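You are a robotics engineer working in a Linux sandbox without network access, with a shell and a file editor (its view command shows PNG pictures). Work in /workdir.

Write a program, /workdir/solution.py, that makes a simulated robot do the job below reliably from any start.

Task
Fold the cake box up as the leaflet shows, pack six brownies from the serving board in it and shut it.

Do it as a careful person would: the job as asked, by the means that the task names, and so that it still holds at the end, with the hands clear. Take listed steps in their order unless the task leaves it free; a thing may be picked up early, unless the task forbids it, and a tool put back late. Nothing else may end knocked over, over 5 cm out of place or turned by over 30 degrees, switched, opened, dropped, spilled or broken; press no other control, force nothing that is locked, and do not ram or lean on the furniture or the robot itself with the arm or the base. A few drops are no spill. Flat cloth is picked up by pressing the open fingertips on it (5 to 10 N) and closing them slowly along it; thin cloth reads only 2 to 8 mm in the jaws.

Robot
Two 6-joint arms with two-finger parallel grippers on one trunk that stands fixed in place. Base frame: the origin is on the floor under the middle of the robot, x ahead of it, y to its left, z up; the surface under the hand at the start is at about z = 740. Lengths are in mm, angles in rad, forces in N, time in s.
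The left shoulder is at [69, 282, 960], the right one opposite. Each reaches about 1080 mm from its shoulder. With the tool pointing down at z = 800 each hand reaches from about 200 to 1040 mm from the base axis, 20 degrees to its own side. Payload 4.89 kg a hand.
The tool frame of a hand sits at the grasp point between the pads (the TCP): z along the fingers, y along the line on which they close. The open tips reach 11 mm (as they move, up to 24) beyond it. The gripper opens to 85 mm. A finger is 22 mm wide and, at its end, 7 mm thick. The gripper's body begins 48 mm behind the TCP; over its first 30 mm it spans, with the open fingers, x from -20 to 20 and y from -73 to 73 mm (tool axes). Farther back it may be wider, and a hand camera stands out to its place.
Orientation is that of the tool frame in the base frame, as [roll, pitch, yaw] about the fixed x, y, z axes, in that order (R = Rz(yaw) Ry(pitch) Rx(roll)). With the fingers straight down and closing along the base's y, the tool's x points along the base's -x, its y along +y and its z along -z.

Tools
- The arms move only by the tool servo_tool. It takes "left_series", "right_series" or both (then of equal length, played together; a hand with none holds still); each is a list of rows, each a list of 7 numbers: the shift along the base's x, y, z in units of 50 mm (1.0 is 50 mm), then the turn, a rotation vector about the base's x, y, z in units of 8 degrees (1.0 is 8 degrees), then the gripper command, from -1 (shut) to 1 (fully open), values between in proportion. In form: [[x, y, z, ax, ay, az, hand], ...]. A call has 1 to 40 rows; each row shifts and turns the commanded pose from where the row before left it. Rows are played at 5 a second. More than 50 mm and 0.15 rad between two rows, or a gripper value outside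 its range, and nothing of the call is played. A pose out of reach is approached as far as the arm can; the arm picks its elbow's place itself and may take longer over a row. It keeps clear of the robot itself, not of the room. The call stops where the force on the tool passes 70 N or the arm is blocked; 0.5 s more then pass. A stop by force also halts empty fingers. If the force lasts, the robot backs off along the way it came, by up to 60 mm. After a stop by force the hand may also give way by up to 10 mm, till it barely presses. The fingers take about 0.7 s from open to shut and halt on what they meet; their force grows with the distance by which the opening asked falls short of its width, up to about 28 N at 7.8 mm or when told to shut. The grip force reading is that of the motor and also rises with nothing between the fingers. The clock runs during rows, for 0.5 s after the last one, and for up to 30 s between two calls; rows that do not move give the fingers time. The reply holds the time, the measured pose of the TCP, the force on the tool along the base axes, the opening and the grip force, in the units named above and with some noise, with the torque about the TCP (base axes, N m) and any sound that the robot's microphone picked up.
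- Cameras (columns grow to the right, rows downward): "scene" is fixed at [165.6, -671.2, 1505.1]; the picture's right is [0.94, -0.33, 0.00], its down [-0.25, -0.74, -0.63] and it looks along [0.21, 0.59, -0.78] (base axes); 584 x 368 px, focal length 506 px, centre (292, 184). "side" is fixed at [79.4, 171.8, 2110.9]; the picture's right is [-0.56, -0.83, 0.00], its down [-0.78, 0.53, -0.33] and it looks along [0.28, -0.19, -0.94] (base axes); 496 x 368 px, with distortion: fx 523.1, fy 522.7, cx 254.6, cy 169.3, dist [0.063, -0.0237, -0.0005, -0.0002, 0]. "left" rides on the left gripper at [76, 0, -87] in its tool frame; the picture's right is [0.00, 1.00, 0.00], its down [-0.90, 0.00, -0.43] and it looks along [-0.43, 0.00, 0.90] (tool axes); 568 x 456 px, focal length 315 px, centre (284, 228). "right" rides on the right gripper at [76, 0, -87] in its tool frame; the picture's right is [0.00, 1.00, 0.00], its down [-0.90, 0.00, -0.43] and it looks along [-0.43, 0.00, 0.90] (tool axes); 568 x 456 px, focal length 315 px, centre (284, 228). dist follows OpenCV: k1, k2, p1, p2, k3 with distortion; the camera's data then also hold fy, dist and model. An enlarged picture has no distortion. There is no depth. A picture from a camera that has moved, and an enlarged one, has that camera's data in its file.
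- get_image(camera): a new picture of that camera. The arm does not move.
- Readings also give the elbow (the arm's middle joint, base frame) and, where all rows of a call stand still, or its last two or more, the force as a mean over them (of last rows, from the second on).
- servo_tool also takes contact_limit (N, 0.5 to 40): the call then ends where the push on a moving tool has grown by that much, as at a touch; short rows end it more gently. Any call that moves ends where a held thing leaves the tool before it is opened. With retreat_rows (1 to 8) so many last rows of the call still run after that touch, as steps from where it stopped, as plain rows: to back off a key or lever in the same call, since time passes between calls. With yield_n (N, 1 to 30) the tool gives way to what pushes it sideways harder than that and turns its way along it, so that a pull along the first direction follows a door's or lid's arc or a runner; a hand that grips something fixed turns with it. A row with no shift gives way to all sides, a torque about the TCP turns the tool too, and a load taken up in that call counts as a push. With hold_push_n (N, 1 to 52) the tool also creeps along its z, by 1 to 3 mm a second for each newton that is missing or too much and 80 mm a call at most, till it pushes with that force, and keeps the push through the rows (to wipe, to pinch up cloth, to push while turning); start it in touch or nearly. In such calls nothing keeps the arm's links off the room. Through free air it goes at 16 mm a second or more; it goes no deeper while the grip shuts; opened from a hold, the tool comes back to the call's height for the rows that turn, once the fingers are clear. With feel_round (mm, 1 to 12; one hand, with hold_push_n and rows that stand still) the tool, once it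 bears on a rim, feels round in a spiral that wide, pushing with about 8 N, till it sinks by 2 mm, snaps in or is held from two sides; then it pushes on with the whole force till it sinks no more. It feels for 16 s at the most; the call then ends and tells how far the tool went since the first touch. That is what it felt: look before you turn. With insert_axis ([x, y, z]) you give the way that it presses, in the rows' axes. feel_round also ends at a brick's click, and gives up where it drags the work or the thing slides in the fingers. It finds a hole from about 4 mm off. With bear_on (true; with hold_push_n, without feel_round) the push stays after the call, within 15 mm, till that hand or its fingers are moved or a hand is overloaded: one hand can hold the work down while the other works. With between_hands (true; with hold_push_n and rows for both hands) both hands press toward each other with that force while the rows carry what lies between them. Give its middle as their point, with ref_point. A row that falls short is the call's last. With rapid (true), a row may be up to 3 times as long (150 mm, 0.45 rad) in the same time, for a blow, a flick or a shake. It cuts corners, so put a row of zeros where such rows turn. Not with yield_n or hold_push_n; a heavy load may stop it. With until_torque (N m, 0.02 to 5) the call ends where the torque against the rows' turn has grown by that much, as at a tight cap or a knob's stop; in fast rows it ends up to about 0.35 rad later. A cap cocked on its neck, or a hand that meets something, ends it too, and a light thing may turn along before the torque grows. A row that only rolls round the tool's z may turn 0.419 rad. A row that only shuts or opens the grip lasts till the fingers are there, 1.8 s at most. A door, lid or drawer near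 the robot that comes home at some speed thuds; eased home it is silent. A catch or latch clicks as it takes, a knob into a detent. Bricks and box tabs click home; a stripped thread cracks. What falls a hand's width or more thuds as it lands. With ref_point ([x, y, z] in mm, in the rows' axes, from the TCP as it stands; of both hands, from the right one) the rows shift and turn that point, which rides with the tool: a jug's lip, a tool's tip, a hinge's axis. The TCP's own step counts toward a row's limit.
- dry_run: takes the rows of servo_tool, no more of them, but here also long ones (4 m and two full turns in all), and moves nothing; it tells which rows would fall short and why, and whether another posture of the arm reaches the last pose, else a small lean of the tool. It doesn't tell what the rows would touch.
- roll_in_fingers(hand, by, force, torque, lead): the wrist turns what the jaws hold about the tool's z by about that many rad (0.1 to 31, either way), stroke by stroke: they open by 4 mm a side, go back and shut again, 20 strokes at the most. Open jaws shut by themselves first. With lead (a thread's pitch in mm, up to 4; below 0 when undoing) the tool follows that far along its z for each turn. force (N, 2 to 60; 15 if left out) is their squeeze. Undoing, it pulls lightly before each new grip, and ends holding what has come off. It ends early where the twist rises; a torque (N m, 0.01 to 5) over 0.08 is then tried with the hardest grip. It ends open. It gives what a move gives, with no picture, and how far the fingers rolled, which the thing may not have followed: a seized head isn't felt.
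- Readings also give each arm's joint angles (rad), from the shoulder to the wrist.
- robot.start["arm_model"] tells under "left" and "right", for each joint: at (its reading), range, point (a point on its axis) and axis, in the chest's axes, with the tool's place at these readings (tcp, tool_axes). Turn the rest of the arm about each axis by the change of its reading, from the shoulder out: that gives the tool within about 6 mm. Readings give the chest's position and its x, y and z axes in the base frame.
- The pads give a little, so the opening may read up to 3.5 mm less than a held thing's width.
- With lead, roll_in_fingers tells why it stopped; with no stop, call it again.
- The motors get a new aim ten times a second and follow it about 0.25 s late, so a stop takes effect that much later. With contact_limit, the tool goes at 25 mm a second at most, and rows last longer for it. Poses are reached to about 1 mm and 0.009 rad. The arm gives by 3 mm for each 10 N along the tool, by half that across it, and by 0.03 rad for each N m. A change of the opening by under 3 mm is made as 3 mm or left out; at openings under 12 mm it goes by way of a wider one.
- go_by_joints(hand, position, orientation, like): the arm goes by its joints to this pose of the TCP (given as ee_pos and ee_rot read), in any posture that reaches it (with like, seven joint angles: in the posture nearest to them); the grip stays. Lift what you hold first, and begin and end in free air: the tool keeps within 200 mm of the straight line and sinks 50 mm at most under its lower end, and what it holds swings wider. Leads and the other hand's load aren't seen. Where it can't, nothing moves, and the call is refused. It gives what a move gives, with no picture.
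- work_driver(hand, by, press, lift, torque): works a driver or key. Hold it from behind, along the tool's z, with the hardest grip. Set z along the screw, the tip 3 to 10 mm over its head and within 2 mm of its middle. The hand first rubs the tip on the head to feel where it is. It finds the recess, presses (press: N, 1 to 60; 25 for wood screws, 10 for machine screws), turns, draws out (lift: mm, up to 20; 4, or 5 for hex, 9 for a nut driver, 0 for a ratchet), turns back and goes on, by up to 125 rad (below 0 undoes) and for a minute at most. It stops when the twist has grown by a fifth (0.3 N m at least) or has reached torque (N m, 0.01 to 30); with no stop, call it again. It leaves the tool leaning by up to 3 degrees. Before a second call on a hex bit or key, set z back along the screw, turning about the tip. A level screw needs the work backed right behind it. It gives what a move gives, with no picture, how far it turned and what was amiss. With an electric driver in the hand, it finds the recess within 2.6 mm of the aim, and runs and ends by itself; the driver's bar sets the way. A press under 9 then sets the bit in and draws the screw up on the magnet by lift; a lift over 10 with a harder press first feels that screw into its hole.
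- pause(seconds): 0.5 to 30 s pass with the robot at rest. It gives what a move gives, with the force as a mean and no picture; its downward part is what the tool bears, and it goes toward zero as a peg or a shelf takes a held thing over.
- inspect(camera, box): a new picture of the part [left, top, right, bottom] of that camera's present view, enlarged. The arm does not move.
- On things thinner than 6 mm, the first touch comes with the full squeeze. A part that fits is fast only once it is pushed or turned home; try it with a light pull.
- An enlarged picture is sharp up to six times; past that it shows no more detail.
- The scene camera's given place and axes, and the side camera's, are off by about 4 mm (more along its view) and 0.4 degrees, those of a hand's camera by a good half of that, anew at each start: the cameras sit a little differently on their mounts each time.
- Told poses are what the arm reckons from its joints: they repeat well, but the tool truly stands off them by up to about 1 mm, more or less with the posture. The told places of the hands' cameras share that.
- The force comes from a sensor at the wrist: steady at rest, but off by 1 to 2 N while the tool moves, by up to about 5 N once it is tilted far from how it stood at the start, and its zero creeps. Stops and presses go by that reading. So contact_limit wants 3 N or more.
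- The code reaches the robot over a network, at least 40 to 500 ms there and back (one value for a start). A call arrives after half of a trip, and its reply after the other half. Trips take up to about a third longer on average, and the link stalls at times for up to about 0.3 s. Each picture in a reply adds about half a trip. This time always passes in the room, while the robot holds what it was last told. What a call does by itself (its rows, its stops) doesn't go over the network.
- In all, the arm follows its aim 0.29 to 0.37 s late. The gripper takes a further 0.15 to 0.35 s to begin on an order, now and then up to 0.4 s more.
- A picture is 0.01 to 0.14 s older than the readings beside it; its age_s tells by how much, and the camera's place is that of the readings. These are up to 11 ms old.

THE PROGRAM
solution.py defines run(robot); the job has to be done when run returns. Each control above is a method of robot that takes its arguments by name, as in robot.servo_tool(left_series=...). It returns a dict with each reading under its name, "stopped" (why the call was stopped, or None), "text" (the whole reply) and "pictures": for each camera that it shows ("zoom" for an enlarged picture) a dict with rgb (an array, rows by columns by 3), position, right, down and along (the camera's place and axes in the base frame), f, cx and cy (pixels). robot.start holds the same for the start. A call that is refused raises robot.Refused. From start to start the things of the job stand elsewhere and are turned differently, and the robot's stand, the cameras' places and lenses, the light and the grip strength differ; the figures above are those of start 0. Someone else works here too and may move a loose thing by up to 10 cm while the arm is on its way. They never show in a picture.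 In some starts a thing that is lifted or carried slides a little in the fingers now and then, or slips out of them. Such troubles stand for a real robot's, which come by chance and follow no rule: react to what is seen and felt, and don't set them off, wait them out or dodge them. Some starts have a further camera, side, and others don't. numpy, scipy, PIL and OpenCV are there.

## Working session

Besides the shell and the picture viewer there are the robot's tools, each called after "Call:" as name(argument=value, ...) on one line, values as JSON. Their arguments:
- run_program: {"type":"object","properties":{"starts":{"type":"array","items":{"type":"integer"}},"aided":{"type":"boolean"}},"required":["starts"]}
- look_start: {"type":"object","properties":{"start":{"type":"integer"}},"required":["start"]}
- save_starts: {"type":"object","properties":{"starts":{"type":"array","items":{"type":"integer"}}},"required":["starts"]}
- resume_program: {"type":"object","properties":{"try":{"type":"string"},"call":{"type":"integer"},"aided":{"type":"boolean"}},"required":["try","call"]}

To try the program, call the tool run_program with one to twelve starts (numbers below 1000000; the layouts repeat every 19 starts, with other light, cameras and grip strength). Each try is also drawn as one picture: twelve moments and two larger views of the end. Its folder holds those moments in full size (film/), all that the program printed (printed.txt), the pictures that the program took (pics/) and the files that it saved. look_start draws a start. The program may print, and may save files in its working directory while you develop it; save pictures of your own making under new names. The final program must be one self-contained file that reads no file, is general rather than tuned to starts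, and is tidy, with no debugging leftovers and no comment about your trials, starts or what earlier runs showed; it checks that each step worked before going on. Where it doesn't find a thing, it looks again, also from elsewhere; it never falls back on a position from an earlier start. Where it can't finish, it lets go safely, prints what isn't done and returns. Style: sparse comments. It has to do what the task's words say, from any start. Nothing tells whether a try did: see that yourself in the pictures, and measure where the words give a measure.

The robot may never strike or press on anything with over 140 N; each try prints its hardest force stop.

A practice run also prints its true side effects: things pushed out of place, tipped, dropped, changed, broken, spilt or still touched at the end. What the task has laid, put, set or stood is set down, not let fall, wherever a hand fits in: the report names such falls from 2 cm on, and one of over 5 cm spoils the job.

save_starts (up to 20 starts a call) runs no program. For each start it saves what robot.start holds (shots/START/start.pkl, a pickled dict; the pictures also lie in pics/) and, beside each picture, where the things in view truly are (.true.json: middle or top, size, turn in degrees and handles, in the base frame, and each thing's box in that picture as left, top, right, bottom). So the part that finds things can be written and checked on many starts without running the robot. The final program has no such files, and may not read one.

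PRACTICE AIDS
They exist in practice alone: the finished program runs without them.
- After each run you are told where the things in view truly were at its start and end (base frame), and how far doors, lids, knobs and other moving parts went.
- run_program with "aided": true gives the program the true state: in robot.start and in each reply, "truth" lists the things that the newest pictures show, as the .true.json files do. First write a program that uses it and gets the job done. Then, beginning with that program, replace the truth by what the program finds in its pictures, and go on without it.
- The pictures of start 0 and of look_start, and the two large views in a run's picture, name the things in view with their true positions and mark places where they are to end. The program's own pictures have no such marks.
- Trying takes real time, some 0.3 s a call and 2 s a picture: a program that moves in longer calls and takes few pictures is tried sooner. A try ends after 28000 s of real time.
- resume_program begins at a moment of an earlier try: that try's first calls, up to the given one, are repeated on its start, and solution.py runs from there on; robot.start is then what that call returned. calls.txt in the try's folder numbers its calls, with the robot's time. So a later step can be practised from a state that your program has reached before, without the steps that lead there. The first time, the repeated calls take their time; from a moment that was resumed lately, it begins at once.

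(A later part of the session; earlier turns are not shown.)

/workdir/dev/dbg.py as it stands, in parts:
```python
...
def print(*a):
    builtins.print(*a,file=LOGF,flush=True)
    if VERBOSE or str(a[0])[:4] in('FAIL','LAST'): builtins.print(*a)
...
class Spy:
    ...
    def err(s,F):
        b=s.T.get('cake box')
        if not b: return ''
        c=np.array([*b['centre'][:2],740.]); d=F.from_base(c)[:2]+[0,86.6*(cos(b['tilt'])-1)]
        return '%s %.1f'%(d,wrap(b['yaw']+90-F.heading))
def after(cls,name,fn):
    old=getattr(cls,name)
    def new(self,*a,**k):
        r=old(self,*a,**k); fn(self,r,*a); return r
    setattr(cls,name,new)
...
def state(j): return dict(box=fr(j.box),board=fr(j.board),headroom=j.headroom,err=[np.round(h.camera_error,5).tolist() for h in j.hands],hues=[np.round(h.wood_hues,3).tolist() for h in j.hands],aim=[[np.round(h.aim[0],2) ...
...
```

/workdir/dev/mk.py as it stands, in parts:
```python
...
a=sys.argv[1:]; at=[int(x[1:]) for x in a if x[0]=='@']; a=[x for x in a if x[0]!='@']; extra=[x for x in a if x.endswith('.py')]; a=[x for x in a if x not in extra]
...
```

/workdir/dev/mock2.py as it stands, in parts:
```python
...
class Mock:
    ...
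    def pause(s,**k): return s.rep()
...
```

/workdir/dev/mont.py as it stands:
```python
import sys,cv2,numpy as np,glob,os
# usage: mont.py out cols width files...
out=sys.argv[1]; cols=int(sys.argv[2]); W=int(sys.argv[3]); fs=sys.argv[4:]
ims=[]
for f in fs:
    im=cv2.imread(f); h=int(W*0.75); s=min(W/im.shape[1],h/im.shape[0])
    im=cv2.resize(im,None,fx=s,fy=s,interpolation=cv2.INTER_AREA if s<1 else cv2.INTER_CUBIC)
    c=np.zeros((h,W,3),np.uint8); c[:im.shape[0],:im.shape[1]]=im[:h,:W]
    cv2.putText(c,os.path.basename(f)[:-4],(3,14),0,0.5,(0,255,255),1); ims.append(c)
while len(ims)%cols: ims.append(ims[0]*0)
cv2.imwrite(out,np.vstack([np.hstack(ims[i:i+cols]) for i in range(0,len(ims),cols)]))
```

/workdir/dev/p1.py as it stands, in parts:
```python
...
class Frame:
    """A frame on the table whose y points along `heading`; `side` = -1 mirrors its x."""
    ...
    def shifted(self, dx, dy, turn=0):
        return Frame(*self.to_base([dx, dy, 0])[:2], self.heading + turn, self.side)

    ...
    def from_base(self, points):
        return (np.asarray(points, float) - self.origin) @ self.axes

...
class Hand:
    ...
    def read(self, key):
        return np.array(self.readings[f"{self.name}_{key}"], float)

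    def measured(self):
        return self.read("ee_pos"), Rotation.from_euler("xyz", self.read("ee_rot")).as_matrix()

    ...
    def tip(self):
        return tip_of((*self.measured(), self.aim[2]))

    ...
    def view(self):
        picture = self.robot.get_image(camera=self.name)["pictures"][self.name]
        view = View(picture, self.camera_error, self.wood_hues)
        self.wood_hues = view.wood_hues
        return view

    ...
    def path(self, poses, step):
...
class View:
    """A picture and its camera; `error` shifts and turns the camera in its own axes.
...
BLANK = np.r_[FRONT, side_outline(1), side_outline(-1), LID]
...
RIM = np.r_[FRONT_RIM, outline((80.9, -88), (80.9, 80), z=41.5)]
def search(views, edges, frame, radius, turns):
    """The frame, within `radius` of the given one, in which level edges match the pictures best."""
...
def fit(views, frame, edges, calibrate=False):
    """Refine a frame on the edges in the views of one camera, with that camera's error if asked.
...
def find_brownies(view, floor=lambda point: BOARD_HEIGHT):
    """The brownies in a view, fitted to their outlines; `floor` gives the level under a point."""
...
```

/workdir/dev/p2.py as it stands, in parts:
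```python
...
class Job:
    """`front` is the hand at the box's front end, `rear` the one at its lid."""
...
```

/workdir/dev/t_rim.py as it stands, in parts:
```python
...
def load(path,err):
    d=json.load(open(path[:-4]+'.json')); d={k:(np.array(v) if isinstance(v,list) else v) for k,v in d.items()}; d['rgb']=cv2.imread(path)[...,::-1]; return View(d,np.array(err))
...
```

View /workdir/runs/122_start8098/film.png

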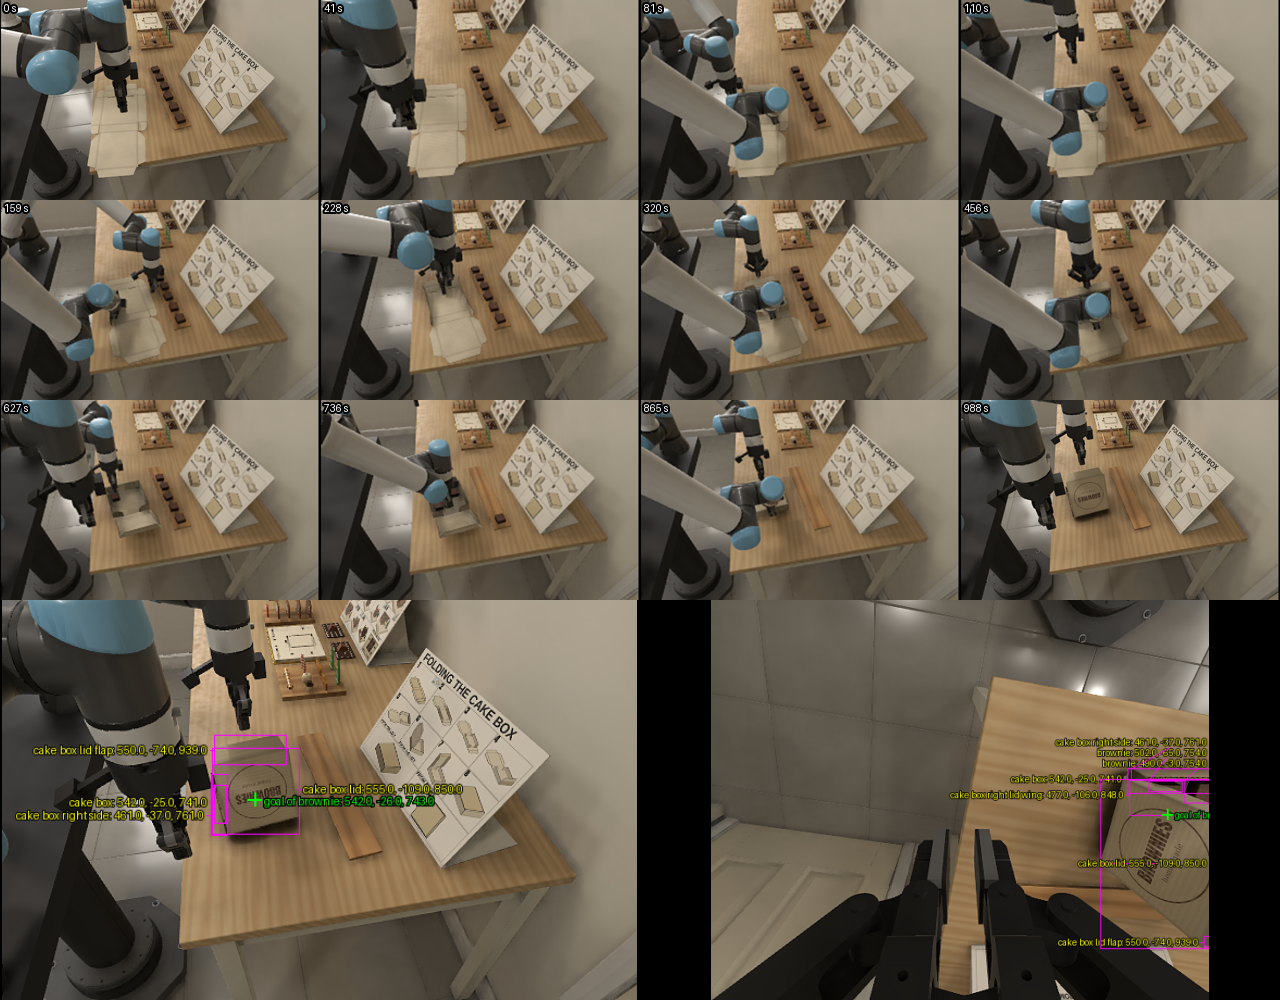

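```bash
cd /workdir; tail -110 runs/122_start8098/calls.txt | awk '{printf "%s:%s:%s ", $1,$2,substr($4,1,1)}'; echo; ls runs/122_start8098/pics/*.png | tail -12; cat dev/mk.py; cat dev/dbg.py; cat dev/x_shut.py; cat dev/x_tr.py
```

```text
309:766.4:s 310:767.7:s 311:770.5:s 312:770.6:g 313:774.1:s 314:777.5:s 315:780.2:s 316:782.3:s 317:784.3:s 318:787.4:s 319:787.5:g 320:790.9:s 321:799.6:s 322:801.2:s 323:805.1:s 324:811.2:s 325:815.2:s 326:816.5:s 327:817.8:s 328:820.5:s 329:821.7:p 330:824.5:s 331:826.9:s 332:829.1:s 333:831.4:s 334:832.5:p 335:834.8:s 336:837.1:s 337:839.4:s 338:842.5:s 339:845.5:s 340:846.8:s 341:849.1:s 342:850.8:s 343:853.3:s 344:853.4:g 345:854.6:s 346:857.3:s 347:858.4:p 348:861.2:s 349:863.0:s 350:864.5:s 351:866.0:s 352:867.2:p 353:869.5:s 354:870.7:p 355:873.9:s 356:875.6:s 357:877.1:s 358:878.7:s 359:879.8:p 360:882.1:s 361:883.3:p 362:886.9:s 363:888.6:s 364:890.2:s 365:891.7:s 366:892.8:p 367:894.2:s 368:896.5:s 369:898.0:s 370:901.0:s 371:903.3:s 372:904.5:s 373:907.0:s 374:908.7:s 375:911.3:s 376:911.3:g 377:912.5:s 378:915.2:s 379:916.4:p 380:919.2:s 381:920.9:s 382:922.4:s 383:924.0:s 384:925.1:p 385:927.5:s 386:928.6:p 387:931.8:s 388:933.5:s 389:935.1:s 390:936.6:s 391:937.8:p 392:940.1:s 393:941.2:p 394:944.9:s 395:946.6:s 396:948.1:s 397:949.6:s 398:950.8:p 399:952.1:s 400:954.5:s 401:956.0:s 402:958.9:s 403:961.9:s 404:963.1:s 405:965.4:s 406:967.2:s 407:969.7:s 408:969.7:g 409:970.9:s 410:972.5:s 411:976.1:s 412:979.4:s 413:982.0:s 414:982.0:g 415:984.0:s 416:984.9:s 417:986.8:s 418:987.8:s 
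runs/122_start8098/pics/329_left.png
runs/122_start8098/pics/333_right.png
runs/122_start8098/pics/339_right.png
runs/122_start8098/pics/345_right.png
runs/122_start8098/pics/349_right.png
runs/122_start8098/pics/355_right.png
runs/122_start8098/pics/360_right.png
runs/122_start8098/pics/368_right.png
runs/122_start8098/pics/394_left.png
runs/122_start8098/pics/428_left.png
runs/122_start8098/pics/461_left.png
runs/122_start8098/pics/467_left.png
"""mk.py last [run first] [extra.py]: build solution.py with harness"""
import sys,json,glob
a=sys.argv[1:]; at=[int(x[1:]) for x in a if x[0]=='@']; a=[x for x in a if x[0]!='@']; extra=[x for x in a if x.endswith('.py')]; a=[x for x in a if x not in extra]
last=int(a[0]); R=None; first=0
if len(a)>1:
    d=glob.glob("/workdir/runs/%03d_start%s"%(int(a[1].split(":")[0]),(a[1].split(":")+["*"])[1]))[0]; first=int(a[2]); R=json.load(open(glob.glob(d+'/**/state.json',recursive=True)[0]))[a[2]]; print(d.split('/')[-1],'call',R['call'])
if at: R['call']=at[0]; R['aim']=None
src=''.join(open('/workdir/dev/'+f).read() for f in ['p1.py','p2.py','dbg.py']+extra)+'\nFIRST,LAST,RESUME=%r,%r,%r\n'%(first,last,R)
compile(src,'s','exec'); open('/workdir/solution.py','w').write(src)


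# ---- harness
np.set_printoptions(precision=1,suppress=True,linewidth=220)
import builtins
LOGF=open('log.txt','w')
def print(*a):
    builtins.print(*a,file=LOGF,flush=True)
    if VERBOSE or str(a[0])[:4] in('FAIL','LAST'): builtins.print(*a)
VERBOSE=False
SH={'left':'L','right':'R','side':'s','front':'f','back':'b','ear':'e','wall':'w','top':'top','inner':'in','lid':'lid','wing':'wg','flap':'flap'}
class Spy:
    def __init__(s,robot,n): s.r=robot; s.n=n; s.start=dict(robot.start); s.Refused=robot.Refused; s.T={}; s.now={}; s.br=[]; s.note(robot.start); s.maxf=0
    def note(s,r):
        t=r.get('truth')
        if t:
            s.now={o['name']:o for o in t}; s.T.update(s.now); s.br=[o for o in t if o['name']=='brownie']
        s.last=r; s.t=r.get('time',s.__dict__.get('t',0))
    def __getattr__(s,k):
        def f(**a):
            r=getattr(s.r,k)(**a); s.n+=1; s.note(r)
            if r.get('stopped') and 'as much as was asked' not in r['stopped']: print('  STOP',s.n,r['stopped'][:110])
            for h in re.findall(r'heard:.*',r.get('text','')): print('  ',s.n,h[:60])
            return r
        return f
    def angles(s): return ' '.join('%s=%.0f'%(''.join(SH[w] for w in k[9:].split()),v['now']) for k,v in sorted(s.now.items()) if 'now' in v and 'cake' in k and abs(v['now'])>.5)
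    def err(s,F):
        b=s.T.get('cake box')
        if not b: return ''
        c=np.array([*b['centre'][:2],740.]); d=F.from_base(c)[:2]+[0,86.6*(cos(b['tilt'])-1)]
        return '%s %.1f'%(d,wrap(b['yaw']+90-F.heading))
def after(cls,name,fn):
    old=getattr(cls,name)
    def new(self,*a,**k):
        r=old(self,*a,**k); fn(self,r,*a); return r
    setattr(cls,name,new)
after(Job,'locate',lambda j,r,h,e,*y:print('  loc',j.robot.n,h.name[0],j.robot.err(j.box),'f%.0f'%firmness(e,find_edges(r,j.box,e,2)[0]),j.robot.angles()))
after(Job,'calibrate',lambda j,r,h,y:print('  cal',h.name[0],h.camera_error[:3],np.degrees(h.camera_error[3:])*10,j.robot.err(j.box)))
after(Job,'fold_panel',lambda j,r,*a:print('  panel',j.robot.n,r,j.robot.angles()))
after(Job,'fold_ear',lambda j,r,*a:print('  ear',j.robot.n,j.robot.angles()))
def fr(F): return (round(float(F.origin[0]),2),round(float(F.origin[1]),2),round(float(F.heading),2),int(F.side))
def state(j): return dict(box=fr(j.box),board=fr(j.board),headroom=j.headroom,err=[np.round(h.camera_error,5).tolist() for h in j.hands],hues=[np.round(h.wood_hues,3).tolist() for h in j.hands],aim=[[np.round(h.aim[0],2).tolist(),np.round(Rotation.from_matrix(h.aim[1]).as_rotvec(),5).tolist(),round(float(h.aim[2]),1)] for h in j.hands])
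def run(robot):
    import traceback,json
    spy=Spy(robot,RESUME['call'] if RESUME else 0)
    if RESUME: spy.start.update(spy.pause(seconds=0.5)); spy.start['arm_model']=RESUME['arm']
    j=Job(spy)
    if RESUME:
        j.box,j.board,j.headroom=Frame(*RESUME['box']),Frame(*RESUME['board']),RESUME['headroom']
        j.front,j.rear=j.hands if j.box.side>0 else j.hands[::-1]
        for h,e in zip(j.hands,RESUME['err']): h.camera_error=np.array(e)
        for h,e in zip(j.hands,RESUME.get('hues',[])): h.wood_hues=e
        for h,a in zip(j.hands,RESUME['aim'] or []): h.aim=(np.array(a[0]),rotation(a[1]),a[2])
    S={}
    try:
        for k,(name,step) in enumerate(j.steps()):
            if FIRST<=k<=LAST:
                step(); print('LAST' if k==LAST else 'DONE',k,name,'call',spy.n,'t%.0f'%spy.t,spy.angles()); S[k+1]=dict(state(j),call=spy.n,arm=spy.start['arm_model'])
    except Exception as e:
        print('FAIL',repr(e),'call',spy.n,spy.angles(),[(f.name,f.lineno) for f in traceback.extract_tb(e.__traceback__) if f.name not in('new','run')])
    json.dump(S,open('state.json','w'))
TRACE=['shut']

def _tr(h,r,*a):
    import sys
    f=sys._getframe(2)
    if f.f_code.co_name in TRACE:
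        j=f.f_locals['self'] if 'self' in f.f_locals else f.f_back.f_locals['self']; q=j.box.from_base(h.tip()); F=h.read('contact_force')@j.box.axes
        print('   ',h.robot.n,h.name[0],q,'w%.1f g%.1f'%(h.read('gripper_width'),h.read('grasp_force')),np.round(F),h.robot.angles())
after(Hand,'move',_tr)
def _tch(h,r,*a):
    import sys
    if sys._getframe(2).f_code.co_name=='feel_table': print('  felt',r,'%.2f'%(h.tip()[2]-TABLE))
after(Hand,'touch',_tch)
```

```bash
cd /workdir; d=runs/122_start8098/pics; python dev/mont.py /tmp/a.png 3 568 $d/360_right.png $d/368_right.png $d/394_left.png $d/428_left.png $d/461_left.png $(ls runs/120_start80/pics/*.png | tail -3 | head -1)
```

```text
(no output)
```

View /tmp/a.png

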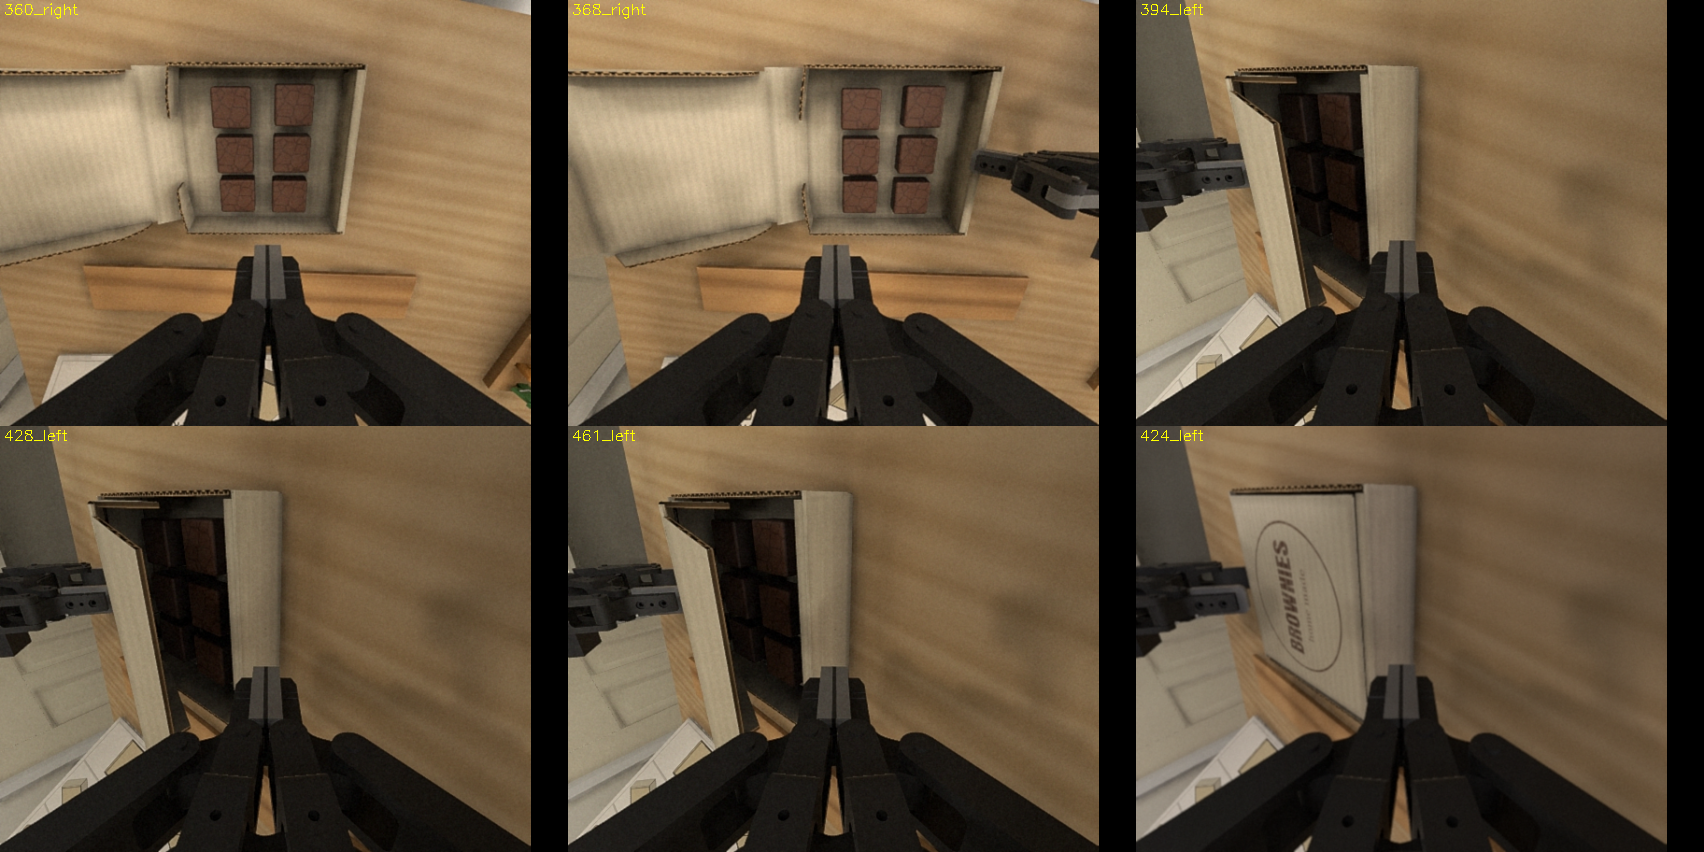

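```bash
cd /workdir; cat dev/t_rim.py | head -40; cat dev/ld.py; ls runs/122_start8098/pics/*.png | head -16 | xargs -n1 basename | tr '\n' ' '; cat runs/122_start8098/pics/368_right.json; ls shots | head -3; python - <<'E'
import json,glob
f=sorted(glob.glob('/workdir/runs/11[0-9]_*/**/state.json',recursive=True))[0]; print(f); d=json.load(open(f)); print(d.keys()); k=list(d)[-1]; print({a:(b if a!='arm' else '...') for a,b in d[k].items() if a!='hues'})
E
```

```text
import json,glob,os,re,numpy as np,cv2,sys
exec(open('p1.py').read()+open('p2.py').read())
def load(path,err):
    d=json.load(open(path[:-4]+'.json')); d={k:(np.array(v) if isinstance(v,list) else v) for k,v in d.items()}; d['rgb']=cv2.imread(path)[...,::-1]; return View(d,np.array(err))
if __name__=='__main__':
  r='../runs/091_start50'; st=json.load(open(r+'/state.json'))['6']; box=Frame(*st['box'])
  ims=[]
  for n in (308,322,336,339):
    v=load(r+'/pics/%d_left.png'%n,st['err'][0])
    f,_,seen=fit([v],box,RIM)
    print(n,v.wood_hue,v.wood_light,v.wood_green,firmness(RIM,seen),seen.mean(),box.from_base(f.origin),f.heading-box.heading)
    im=cv2.resize(v.picture['rgb'][...,::-1].copy(),None,fx=1.5,fy=1.5)
    for p,s in zip(v.pixels(f.to_base(RIM[:,:3])),seen): cv2.circle(im,tuple(((p+.5)*1.5).astype(int).tolist()),2,(0,255,0) if s else (0,0,255),-1)
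    ims.append(im[:420])
  cv2.imwrite('/tmp/m.png',np.vstack([np.hstack(ims[:2]),np.hstack(ims[2:])]))
import sys,json,glob; sys.path.insert(0,'/workdir/dev')
from p1 import *
from PIL import Image
np.set_printoptions(precision=1,suppress=True,linewidth=200)
def load(run,n,err=np.zeros(6)):
    f=glob.glob('/workdir/runs/%03d_*/pics/%03d_*.png'%(run,n))[0]; j=json.load(open(f[:-3]+'json')); j=j.get('camera',j) if isinstance(j.get('camera'),dict) else j
    p={k:np.array(v) if isinstance(v,list) else v for k,v in j.items()}; p['rgb']=np.array(Image.open(f).convert('RGB')); return View(p,err)
def draw(v,F,E,reach=3):
    im=cv2.resize(np.array(v.picture['rgb']),None,fx=1.3,fy=1.3); found,px=find_edges(v,F,E,reach)
    for p,f in zip(v.pixels(F.to_base(E[:,:3])),found): cv2.circle(im,tuple(((p+.5)*1.3).astype(int)),1,(0,255,0) if f else (255,0,0),-1)
    return im
def save(ims,cols=2):
    ims=ims+[ims[0]*0]*(-len(ims)%cols); cv2.imwrite('/tmp/m.png',np.vstack([np.hstack(ims[i:i+cols]) for i in range(0,len(ims),cols)])[:,:,::-1])
000_left.png 000_right.png 000_scene.png 000_side.png 003_scene.png 004_left.png 005_right.png 011_right.png 014_right.png 016_right.png 020_left.png 023_left.png 025_left.png 035_left.png 060_left.png 066_left.png {"position": [477.3, -99.7, 1060.0], "right": [-0.159, 0.9873, 0.0049], "down": [0.8929, 0.1417, 0.4275], "along": [0.4213, 0.0723, -0.904], "f": 315.0, "cx": 284.0, "cy": 228.0, "age_s": 0.031}0
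1
10
/workdir/runs/110_start66/state.json
dict_keys(['1'])
{'box': [499.66, 0.76, 230.62, 1], 'board': [662.2, -168.59, 222.54, 1], 'headroom': 70, 'err': [[0.35239, 0.03604, 2.31683, -0.00347, -0.00352, -0.00166], [3.17177, 0.26113, 5.10912, -0.00236, -0.00334, -0.00244]], 'aim': [[[484.73, -22.66, 973.7], [-2.11199, -2.32575, -0.0], 0.0], [[455.47, -358.87, 1063.7], [-1.05698, -2.95845, -0.0], 0.0]], 'call': 21, 'arm': '...'}
```

Call:
save_starts(starts=[8098])

```text
shots/8098: start.pkl, pics/000_scene.true.json, pics/000_right.true.json, pics/000_left.true.json, pics/000_side.true.json
```

```bash
cd /workdir/dev; cat > mkstate.py <<'E'
"""mkstate.py rundir call rim_picture: rebuild the program's state of a clean run from its pictures"""
import sys,json,glob,pickle,os
exec(open('p1.py').read()+open('p2.py').read())
np.set_printoptions(precision=2,suppress=True)
d,call,rim=sys.argv[1],int(sys.argv[2]),sys.argv[3]
start=pickle.load(open('../shots/%s/start.pkl'%d.split('start')[-1],'rb'))
hues={'left':[],'right':[],'scene':[]}; err={k:np.zeros(6) for k in hues}
def load(path):
    j=json.load(open(path[:-4]+'.json')); j={k:(np.array(v) if isinstance(v,list) else v) for k,v in j.items()}; j['rgb']=cv2.imread(path)[...,::-1]
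    n=path[:-4].split('_')[-1]; v=View(j,err[n],hues[n] if n!='scene' else ()); hues[n]=v.wood_hues; return v
fs=[f for f in sorted(glob.glob(d+'/pics/*.png')) if '/000_' not in f]
views=[load(f) for f in fs[:3]]
score,blank=search(views,BLANK,Frame(600,0,90),420,range(0,360,3))
br=[b.origin for v in views for b in find_brownies(v) if np.linalg.norm(b.origin-blank.origin)<500]
box=Frame(*blank.origin[:2],blank.heading,-np.sign(blank.from_base(np.median(br,0))[0]))
for k in (3,6):
    n=fs[k][:-4].split('_')[-1]; vs=[load(f) for f in fs[k:k+3]]
    box=fit(vs[:1],box,BLANK)[0]; box,err[n],_=fit(vs,box,BLANK,calibrate=True); print(n,err[n][:3],err[n][3:]*1000,box.origin,box.heading)
for f in fs[9:]:
    v=load(f)
    if rim in f: break
box=Frame(*map(float,sys.argv[4:7]),box.side)
box=fit([v],box,RIM)[0]; print('rim',box.origin,box.heading)
fr=lambda F:[float(F.origin[0]),float(F.origin[1]),float(F.heading),int(F.side)]
S=dict(box=fr(box),board=fr(box.shifted(-194,0)),headroom=170,err=[err[n].tolist() for n in('left','right')],hues=[np.round(hues[n],3).tolist() for n in('left','right')],aim=None,call=call,arm=start['arm_model'])
json.dump({'7':S},open(d+'/state.json','w'),default=lambda a:a.tolist())
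E
python mkstate.py ../runs/122_start8098 319 368_ 542 -25 -81
cat > x_a.py <<'E'
TRACE=['swing_lid','tuck_flap','shut']
def _tr(h,r,*a):
    import sys
    f=sys._getframe(2)
    if f.f_code.co_name in TRACE:
        j=f.f_locals['self']; q=j.box.from_base(h.tip()); F=h.read('contact_force')@j.box.axes
        A={k[9:]:v['now'] for k,v in j.robot.T.items() if 'now' in v and k in j.robot.now}
        print('   ',h.robot.n,h.name[0],q,'w%.0f'%(h.read('gripper_width')),np.round(F),'bw %s lid %s flap %s'%tuple(A.get(k) for k in('back wall','lid','lid flap')),j.robot.err(j.box))
after(Hand,'move',_tr)
def _hl(j,*a,**k): j.front.aim=(*j.front.measured(),0); j.rear.aim=(*j.rear.measured(),0); j.rear.view()
Job.hold_and_locate=_hl
E
cd ..; python dev/mk.py 7 122:8098 7 x_a.py
```

```text
right [ 2.05 -0.93 -3.61] [ 3.87 -6.5  -3.64] [504.04 -78.51 740.  ] 264.52015287455464
left [-0.72 -0.61 -4.13] [ 0.05 -3.65 -1.62] [505.75 -77.75 740.  ] 264.37616456749413
rim [540.06 -29.44 740.  ] -81.12944968264348
122_start8098 call 319
```

Call:
resume_program(try="122_start8098", call=319, aided=true)

```text
start 8098: the program ran to its end; ended at 873 s after 36 calls; force stops 0; side effects: none; picture: runs/124_start8098/film.png
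truly, at the start (base frame, mm): cake box middle [506.0, -78.0, 741.0], turned 174.0 degrees; brownie middle [724.0, 91.0, 759.0], turned -87.0 degrees; cake box inside top [506.0, -79.0, 743.0], turned 174.0 degrees; brownie middle [760.0, -195.0, 759.0], turned -81.0 degrees; brownie middle [735.0, 20.0, 759.0], turned -82.0 degrees; brownie middle [713.0, 162.0, 759.0], turned -80.0 degrees; brownie middle [738.0, -52.0, 759.0], turned -78.0 degrees; brownie middle [749.0, -124.0, 759.0], turned -85.0 degrees; cake box left lid wing middle [577.0, -295.0, 741.0], turned to 0.0 degrees (shut 90.0, open 0.0); cake box lid middle [486.0, -284.0, 741.0], turned to 0.0 degrees (shut 90.0, open 0.0); cake box back wall middle [496.0, -183.0, 741.0], turned to -0.0 degrees (shut 90.0, open 0.0); cake box left back ear middle [596.0, -192.0, 741.0], turned to 0.0 degrees (shut 90.0, open 0.0); cake box lid flap middle [476.0, -380.0, 741.0], turned to 0.0 degrees (shut 90.0, open 0.0); cake box right lid wing middle [394.0, -277.0, 741.0], turned to 0.0 degrees (shut 90.0, open 0.0); cake box inner wall middle [521.0, 73.0, 741.0], turned to 0.0 degrees (shut 90.0, open 0.0); cake box right back ear middle [395.0, -173.0, 741.0], turned to 0.0 degrees (shut 90.0, open 0.0)
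truly, at the end (base frame, mm): cake box middle [542.0, -27.0, 741.0], turned -171.0 degrees; brownie middle [491.0, -5.0, 754.0], turned -81.0 degrees; cake box inside top [542.0, -28.0, 743.0], turned -171.0 degrees; brownie middle [538.0, 1.0, 754.0], turned -81.0 degrees; brownie middle [584.0, 8.0, 754.0], turned -81.0 degrees; brownie middle [502.0, -65.0, 754.0], turned -81.0 degrees; brownie middle [548.0, -57.0, 754.0], turned -81.0 degrees; brownie middle [592.0, -48.0, 754.0], turned -81.0 degrees; wafer roll middle [695.0, 485.0, 762.0], turned 0.0 degrees; cake box right back ear middle [496.0, -118.0, 761.0], turned to 89.2 degrees (shut 90.0, open 0.0); snowman head middle [753.0, 413.0, 767.0], turned -90.0 degrees; cake box back wall middle [556.0, -113.0, 761.0], turned to 86.8 degrees (shut 90.0, open 0.0); cake box wall top middle [529.0, 56.0, 780.0], turned to 91.1 degrees (shut 90.0, open 0.0); snowman body middle [753.0, 463.0, 766.0], turned -90.0 degrees; cake box front wall middle [529.0, 59.0, 761.0], turned to 89.2 degrees (shut 90.0, open 0.0); candy stick middle [753.0, 511.0, 776.0], turned -90.0 degrees
truly, parts that move: cake box left lid wing turns from 90 (shut) to 0 (open) degrees: 0 at the start, 0 to 172 on the way, 92.5 at the end; cake box lid turns from 90 (shut) to 0 (open) degrees: 0 at the start, -1.3 to 93.7 on the way, 93.7 at the end; cake box back wall turns from 90 (shut) to 0 (open) degrees: -0 at the start, -0.2 to 90.6 on the way, 86.8 at the end; cake box left back ear turns from 90 (shut) to 0 (open) degrees: 0 at the start, -38.1 to 151.7 on the way, 89.2 at the end; cake box lid flap turns from 90 (shut) to 0 (open) degrees: 0 at the start, 0 to 104.4 on the way, 85.6 at the end; cake box right lid wing turns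 from 90 (shut) to 0 (open) degrees: 0 at the start, 0 to 172 on the way, 92.4 at the end; cake box inner wall turns from 90 (shut) to 0 (open) degrees: 0 at the start, -2.2 to 109.7 on the way, 87.9 at the end; cake box right back ear turns from 90 (shut) to 0 (open) degrees: 0 at the start, -25.2 to 157.9 on the way, 89.2 at the end
LAST 7 shutting the box call 355 t873 bw=87 fw=89 Rbe=89 wtop=91
```

```bash
cd /workdir; cat runs/124_start8098/log.txt; sed -n '318,350p' runs/124_start8098/calls.txt | awk '{printf "%s:%s:%s ", $1,$2,substr($4,1,1)}'; ls runs | tail -4
```

```text
    324 r [ -0.3  93.6 186.2] w0 [-0. -0. -1.] bw None lid 6.8 flap 52.0 [-2.  -0.1] 0.1
    325 r [  0.   24.5 153.9] w0 [ 1. -0.  0.] bw None lid 29.7 flap 52.0 [-2.  -0.1] 0.1
    326 r [ 0.8 69.9 49.4] w82 [ 0. -1.  2.] bw 90.6 lid 57.4 flap 51.8 [-3.  0.] 0.1
    327 l [   1.3 -137.7  120. ] w0 [ 0.  0. -1.] bw 90.6 lid 58.1 flap 51.8 [-3.  0.] 0.1
    328 l [   1.2 -137.7  119.9] w0 [ 0.  1. -0.] bw 90.6 lid 58.1 flap 51.8 [-3.  0.] 0.1
    329 r [ 0.5 59.5 44.5] w68 [ 1. -0.  0.] bw 90.6 lid 66.8 flap 51.8 [-2.3 -2.1] 0.1
    330 l [ -0.2 -60.  104.3] w54 [-0. -0. -0.] bw 90.6 lid 66.6 flap 51.8 [-2.3 -2.1] 0.1
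    332 l [  0.2 -64.2  87. ] w51 [-0.  1.  1.] bw 90.5 lid 68.9 flap 53.3 [-2.3 -2.1] 0.1
    333 l [  0.4 -62.9  81.4] w48 [ 0. -1.  1.] bw 87.7 lid 73.5 flap 61.6 [-2.1 -1.1] 0.1
    334 l [  0.1 -59.9  78.6] w44 [-1. -2.  2.] bw 86.3 lid 75.1 flap 75.9 [-3.1 -1. ] 0.1
    335 l [ -0.1 -55.2  76.8] w33 [ 0. -3.  2.] bw 84.5 lid 77.3 flap 99.9 [-3.3 -2. ] 0.1
    337 l [ -0.  -56.8  67.1] w30 [-0. -4.  3.] bw 85.1 lid 81.1 flap 104.4 [-3.1 -1. ] 0.1
    338 l [  0.1 -58.2  56.6] w30 [-0. -3.  2.] bw 85.7 lid 84.7 flap 104.3 [-3.1 -1. ] 0.1
    339 l [  0.6 -60.2  53.1] w30 [-1. -4.  2.] bw 86.0 lid 86.8 flap 95.4 [-2.  -0.1] 0.1
    340 l [  0.3 -76.4  49. ] w60 [1. 1. 2.] bw 86.3 lid 89.4 flap 88.1 [-2.3 -2.1] 0.1
    341 l [  0.2 -76.8  38.2] w60 [ 0. -1.  2.] bw 86.8 lid 93.6 flap 85.6 [-2.3 -2.1] 0.1
    342 l [  0.5 -76.9  79.1] w60 [ 0. -0.  0.] bw 86.8 lid 93.7 flap 85.6 [-2.3 -2.1] 0.1
    343 l [  0.7 -76.9 123.6] w60 [ 1.  0. -0.] bw 86.8 lid 93.7 flap None [-2.3 -2.1] 0.1
    347 r [ 0.1 65.4 44.6] w79 [-0. -2.  0.] bw 86.8 lid 93.7 flap None [-2.3 -2.1] 0.1
    348 r [  0.3  65.5 124.1] w79 [ 0. -1. -1.] bw 86.8 lid 93.7 flap 85.6 [-2.3 -2.1] 0.1
LAST 7 shutting the box call 355 t873 bw=87 fw=89 Rbe=89 wtop=91
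318:787.4:s 319:787.5:g 320:788.6:p 321:788.6:g 322:792.0:s 323:800.8:s 324:802.3:s 325:806.3:s 326:812.4:s 327:816.3:s 328:817.7:s 329:819.0:s 330:821.7:s 331:822.9:p 332:825.7:s 333:827.4:s 334:829.0:s 335:830.5:s 336:831.6:p 337:834.0:s 338:836.3:s 339:837.8:s 340:840.8:s 341:843.1:s 342:846.0:s 343:847.8:s 344:850.3:s 345:850.4:g 346:851.5:s 347:853.2:s 348:856.7:s 349:860.0:s 350:862.6:s 122_start7097
122_start8098
122_start9099
124_start8098
```

```bash
cd /workdir; cat > solution.py <<'E'
def run(robot):
    def show(r):
        print(' | '.join('%s %s'%(o['name'][9:] or 'box', o.get('now', o['centre'])) for o in r.get('truth',[]) if o['name'] in ('cake box','cake box lid','cake box lid flap','cake box back wall')))
    s=robot.start
    for k in ('time','left_ee_pos','left_gripper_width','left_grasp_force','left_contact_force','right_ee_pos','right_gripper_width','right_contact_force'): print(k,s.get(k),end='; ')
    print(s.get('stopped'))
    show(s)
    for c in ('scene','left'): show(robot.get_image(camera=c))
E
```

```text
(no output)
```

Call:
resume_program(try="122_start8098", call=333, aided=true)

```text
start 8098: the program ran to its end; ended at 832 s after 2 calls; force stops 0; side effects: brownie box lid is still touched; brownie box flap is still touched; picture: runs/125_start8098/film.png
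truly, at the start (base frame, mm): cake box middle [506.0, -78.0, 741.0], turned 174.0 degrees; brownie middle [724.0, 91.0, 759.0], turned -87.0 degrees; cake box inside top [506.0, -79.0, 743.0], turned 174.0 degrees; brownie middle [760.0, -195.0, 759.0], turned -81.0 degrees; brownie middle [735.0, 20.0, 759.0], turned -82.0 degrees; brownie middle [713.0, 162.0, 759.0], turned -80.0 degrees; brownie middle [738.0, -52.0, 759.0], turned -78.0 degrees; brownie middle [749.0, -124.0, 759.0], turned -85.0 degrees; cake box left lid wing middle [577.0, -295.0, 741.0], turned to 0.0 degrees (shut 90.0, open 0.0); cake box lid middle [486.0, -284.0, 741.0], turned to 0.0 degrees (shut 90.0, open 0.0); cake box back wall middle [496.0, -183.0, 741.0], turned to -0.0 degrees (shut 90.0, open 0.0); cake box left back ear middle [596.0, -192.0, 741.0], turned to 0.0 degrees (shut 90.0, open 0.0); cake box lid flap middle [476.0, -380.0, 741.0], turned to 0.0 degrees (shut 90.0, open 0.0); cake box right lid wing middle [394.0, -277.0, 741.0], turned to 0.0 degrees (shut 90.0, open 0.0); cake box inner wall middle [521.0, 73.0, 741.0], turned to 0.0 degrees (shut 90.0, open 0.0); cake box right back ear middle [395.0, -173.0, 741.0], turned to 0.0 degrees (shut 90.0, open 0.0)
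truly, at the end (base frame, mm): cake box middle [543.0, -27.0, 741.0], turned -172.0 degrees; brownie middle [491.0, -6.0, 754.0], turned -81.0 degrees; cake box inside top [543.0, -29.0, 743.0], turned -172.0 degrees; brownie middle [538.0, 1.0, 754.0], turned -81.0 degrees; brownie middle [584.0, 7.0, 754.0], turned -81.0 degrees; brownie middle [503.0, -66.0, 754.0], turned -82.0 degrees; brownie middle [548.0, -57.0, 754.0], turned -81.0 degrees; brownie middle [592.0, -49.0, 754.0], turned -81.0 degrees; cake box lid flap middle [532.0, 41.0, 830.0], turned to 85.7 degrees (shut 90.0, open 0.0); cake box back wall middle [555.0, -114.0, 761.0], turned to 88.7 degrees (shut 90.0, open 0.0); cake box lid middle [544.0, -40.0, 812.0], turned to 68.6 degrees (shut 90.0, open 0.0); cake box wall top middle [530.0, 55.0, 780.0], turned to 91.1 degrees (shut 90.0, open 0.0); cake box right back ear middle [496.0, -119.0, 761.0], turned to 89.4 degrees (shut 90.0, open 0.0); cake box left back ear middle [614.0, -101.0, 761.0], turned to 89.4 degrees (shut 90.0, open 0.0); cake box inner wall middle [531.0, 51.0, 761.0], turned to 87.9 degrees (shut 90.0, open 0.0); cake box front wall middle [530.0, 58.0, 761.0], turned to 89.2 degrees (shut 90.0, open 0.0)
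truly, parts that move: cake box left lid wing turns from 90 (shut) to 0 (open) degrees: 0 at the start, 0 to 93.4 on the way, 93.4 at the end; cake box lid turns from 90 (shut) to 0 (open) degrees: 0 at the start, -0.6 to 69.1 on the way, 68.6 at the end; cake box back wall turns from 90 (shut) to 0 (open) degrees: -0 at the start, -0 to 90.6 on the way, 88.7 at the end; cake box left back ear turns from 90 (shut) to 0 (open) degrees: 0 at the start, 0 to 90 on the way, 89.4 at the end; cake box lid flap turns from 90 (shut) to 0 (open) degrees: 0 at the start, 0 to 85.7 on the way, 85.7 at the end; cake box right lid wing turns from 90 (shut) to 0 (open) degrees: 0 at the start, 0 to 93.3 on the way, 93.3 at the end; cake box inner wall turns from 90 (shut) to 0 (open) degrees: 0 at the start, 0 to 88.8 on the way, 87.9 at the end; cake box right back ear turns from 90 (shut) to 0 (open) degrees: 0 at the start, 0 to 90 on the way, 89.4 at the end
time 831.4; left_ee_pos [530.4, 34.0, 838.7]; left_gripper_width 47.6; left_grasp_force 25.1; left_contact_force [-1.1, 1.5, 7.0]; right_ee_pos [547.3, -98.0, 798.3]; right_gripper_width 68.0; right_contact_force [0.1, -0.8, 0.3]; None
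box [543.0, -27.0, 741.0] | lid flap 85.7 | back wall 88.7 | lid 68.6
box [543.0, -27.0, 741.0] | lid flap 85.7 | back wall 88.7 | lid 68.6
box [543.0, -27.0, 741.0] | lid flap 85.7 | back wall 88.7 | lid 68.6
```

```bash
cd /workdir; ls runs/125_start8098/pics runs/125_start8098/film; python dev/mont.py /tmp/a.png 1 900 $(ls runs/125_start8098/pics/*left.png | tail -1)
```

```text
runs/125_start8098/film:
00_787s.png
01_787s.png
02_829s.png
03_829s.png
04_829s.png
05_829s.png
06_831s.png
07_831s.png
08_831s.png
09_831s.png
10_832s.png
11_832s.png

runs/125_start8098/pics:
388_scene.json
388_scene.png
389_left.json
389_left.png
```

View /tmp/a.png

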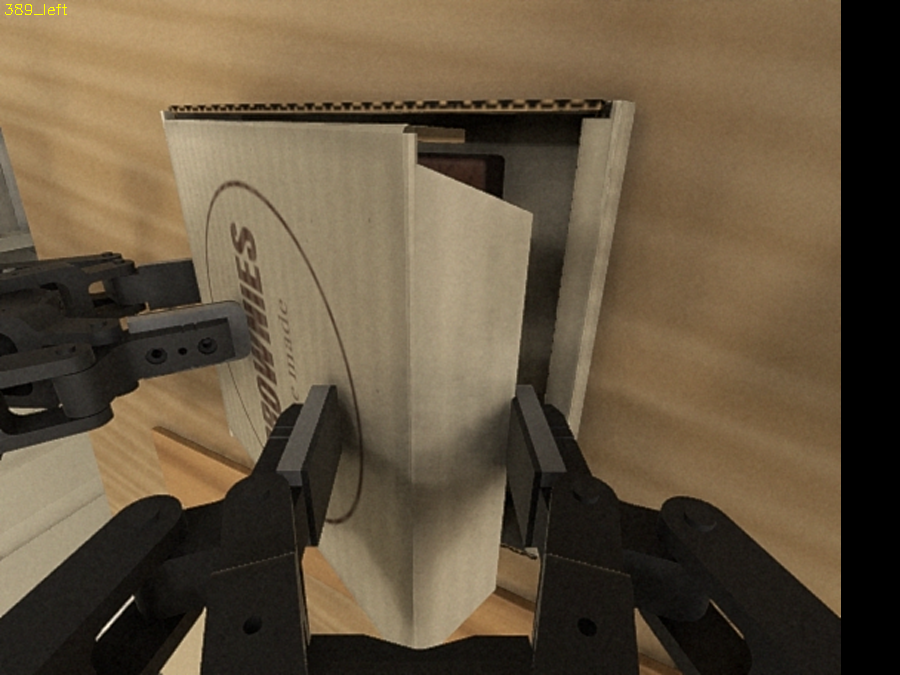

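```bash
cd /workdir; cat > solution.py <<'E'
def run(robot):
    s=robot.start
    for k in ('time','left_ee_pos','left_ee_rot','left_gripper_width','left_grasp_force','left_contact_force','left_moment','right_contact_force'): print(k,s.get(k),end='; ')
    print(s.get('stopped'))
    r=robot.pause(seconds=1)
    print([r[k] for k in ('left_gripper_width','left_grasp_force','left_mean force')])
    r=robot.get_image(camera='left')
    print(' | '.join('%s %s'%(o['name'][9:] or 'box', o.get('now', o['centre'])) for o in r.get('truth',[]) if 'cake' in o['name']))
    robot.get_image(camera='right')
E
```

```text
(no output)
```

Call:
resume_program(try="122_start8098", call=330, aided=true)

```text
start 8098: the program crashed; ended at 826 s after 2 calls; force stops 0; side effects: brownie box lid is still touched; brownie box flap is still touched; picture: runs/126_start8098/film.png
truly, at the start (base frame, mm): cake box middle [506.0, -78.0, 741.0], turned 174.0 degrees; brownie middle [724.0, 91.0, 759.0], turned -87.0 degrees; cake box inside top [506.0, -79.0, 743.0], turned 174.0 degrees; brownie middle [760.0, -195.0, 759.0], turned -81.0 degrees; brownie middle [735.0, 20.0, 759.0], turned -82.0 degrees; brownie middle [713.0, 162.0, 759.0], turned -80.0 degrees; brownie middle [738.0, -52.0, 759.0], turned -78.0 degrees; brownie middle [749.0, -124.0, 759.0], turned -85.0 degrees; cake box left lid wing middle [577.0, -295.0, 741.0], turned to 0.0 degrees (shut 90.0, open 0.0); cake box lid middle [486.0, -284.0, 741.0], turned to 0.0 degrees (shut 90.0, open 0.0); cake box back wall middle [496.0, -183.0, 741.0], turned to -0.0 degrees (shut 90.0, open 0.0); cake box left back ear middle [596.0, -192.0, 741.0], turned to 0.0 degrees (shut 90.0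, open 0.0); cake box lid flap middle [476.0, -380.0, 741.0], turned to 0.0 degrees (shut 90.0, open 0.0); cake box right lid wing middle [394.0, -277.0, 741.0], turned to 0.0 degrees (shut 90.0, open 0.0); cake box inner wall middle [521.0, 73.0, 741.0], turned to 0.0 degrees (shut 90.0, open 0.0); cake box right back ear middle [395.0, -173.0, 741.0], turned to 0.0 degrees (shut 90.0, open 0.0)
truly, at the end (base frame, mm): cake box middle [542.0, -27.0, 741.0], turned -171.0 degrees; brownie middle [491.0, -6.0, 754.0], turned -81.0 degrees; cake box inside top [543.0, -29.0, 743.0], turned -171.0 degrees; brownie middle [538.0, 1.0, 754.0], turned -81.0 degrees; brownie middle [584.0, 8.0, 754.0], turned -81.0 degrees; brownie middle [502.0, -66.0, 754.0], turned -81.0 degrees; brownie middle [548.0, -57.0, 754.0], turned -81.0 degrees; brownie middle [592.0, -49.0, 754.0], turned -81.0 degrees; cake box lid flap middle [530.0, 51.0, 829.0], turned to 52.2 degrees (shut 90.0, open 0.0); cake box back wall middle [555.0, -113.0, 761.0], turned to 90.6 degrees (shut 90.0, open 0.0); cake box lid middle [544.0, -37.0, 809.0], turned to 69.1 degrees (shut 90.0, open 0.0); cake box right back ear middle [496.0, -118.0, 761.0], turned to 90.0 degrees (shut 90.0, open 0.0); cake box wall top middle [530.0, 55.0, 780.0], turned to 91.1 degrees (shut 90.0, open 0.0); cake box left back ear middle [614.0, -101.0, 761.0], turned to 90.0 degrees (shut 90.0, open 0.0); cake box inner wall middle [530.0, 52.0, 761.0], turned to 87.9 degrees (shut 90.0, open 0.0); cake box front wall middle [529.0, 59.0, 761.0], turned to 89.2 degrees (shut 90.0, open 0.0)
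truly, parts that move: cake box left lid wing turns from 90 (shut) to 0 (open) degrees: 0 at the start, 0 to 93.4 on the way, 93.4 at the end; cake box lid turns from 90 (shut) to 0 (open) degrees: 0 at the start, -0.6 to 69.1 on the way, 69.1 at the end; cake box back wall turns from 90 (shut) to 0 (open) degrees: -0 at the start, -0 to 90.6 on the way, 90.6 at the end; cake box left back ear turns from 90 (shut) to 0 (open) degrees: 0 at the start, 0 to 90 on the way, 90 at the end; cake box lid flap turns from 90 (shut) to 0 (open) degrees: 0 at the start, 0 to 52.2 on the way, 52.2 at the end; cake box right lid wing turns from 90 (shut) to 0 (open) degrees: 0 at the start, 0 to 93.3 on the way, 93.3 at the end; cake box inner wall turns from 90 (shut) to 0 (open) degrees: 0 at the start, 0 to 88.8 on the way, 87.9 at the end; cake box right back ear turns from 90 (shut) to 0 (open) degrees: 0 at the start, 0 to 90 on the way, 90 at the end
time 824.5; left_ee_pos [530.0, 35.1, 845.8]; left_ee_rot [-3.093, -0.002, -2.983]; left_gripper_width 52.0; left_grasp_force 1.2; left_contact_force [0.2, -1.1, 1.5]; left_moment [0.17, -0.01, 0.01]; right_contact_force [-0.6, 1.3, -1.2]; None
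[52.0, 0.0, [0.57, -1.09, 1.39]]
Traceback (most recent call last):
  File "solution.py", line 8, in run
    print(' | '.join('%s %s'%(o['name'][9:] or 'box', o.get('now', o['centre'])) for o in r.get('truth',[]) if 'cake' in o['name']))
          ~~~~~~~~~~^^^^^^^^^^^^^^^^^^^^^^^^^^^^^^^^^^^^^^^^^^^^^^^^^^^^^^^^^^^^^^^^^^^^^^^^^^^^^^^^^^^^^^^^^^^^^^^^^^^^^^^^^^^^^^^
  File "solution.py", line 8, in <genexpr>
    print(' | '.join('%s %s'%(o['name'][9:] or 'box', o.get('now', o['centre'])) for o in r.get('truth',[]) if 'cake' in o['name']))
                                                                   ~^^^^^^^^^^
KeyError: 'centre'
```

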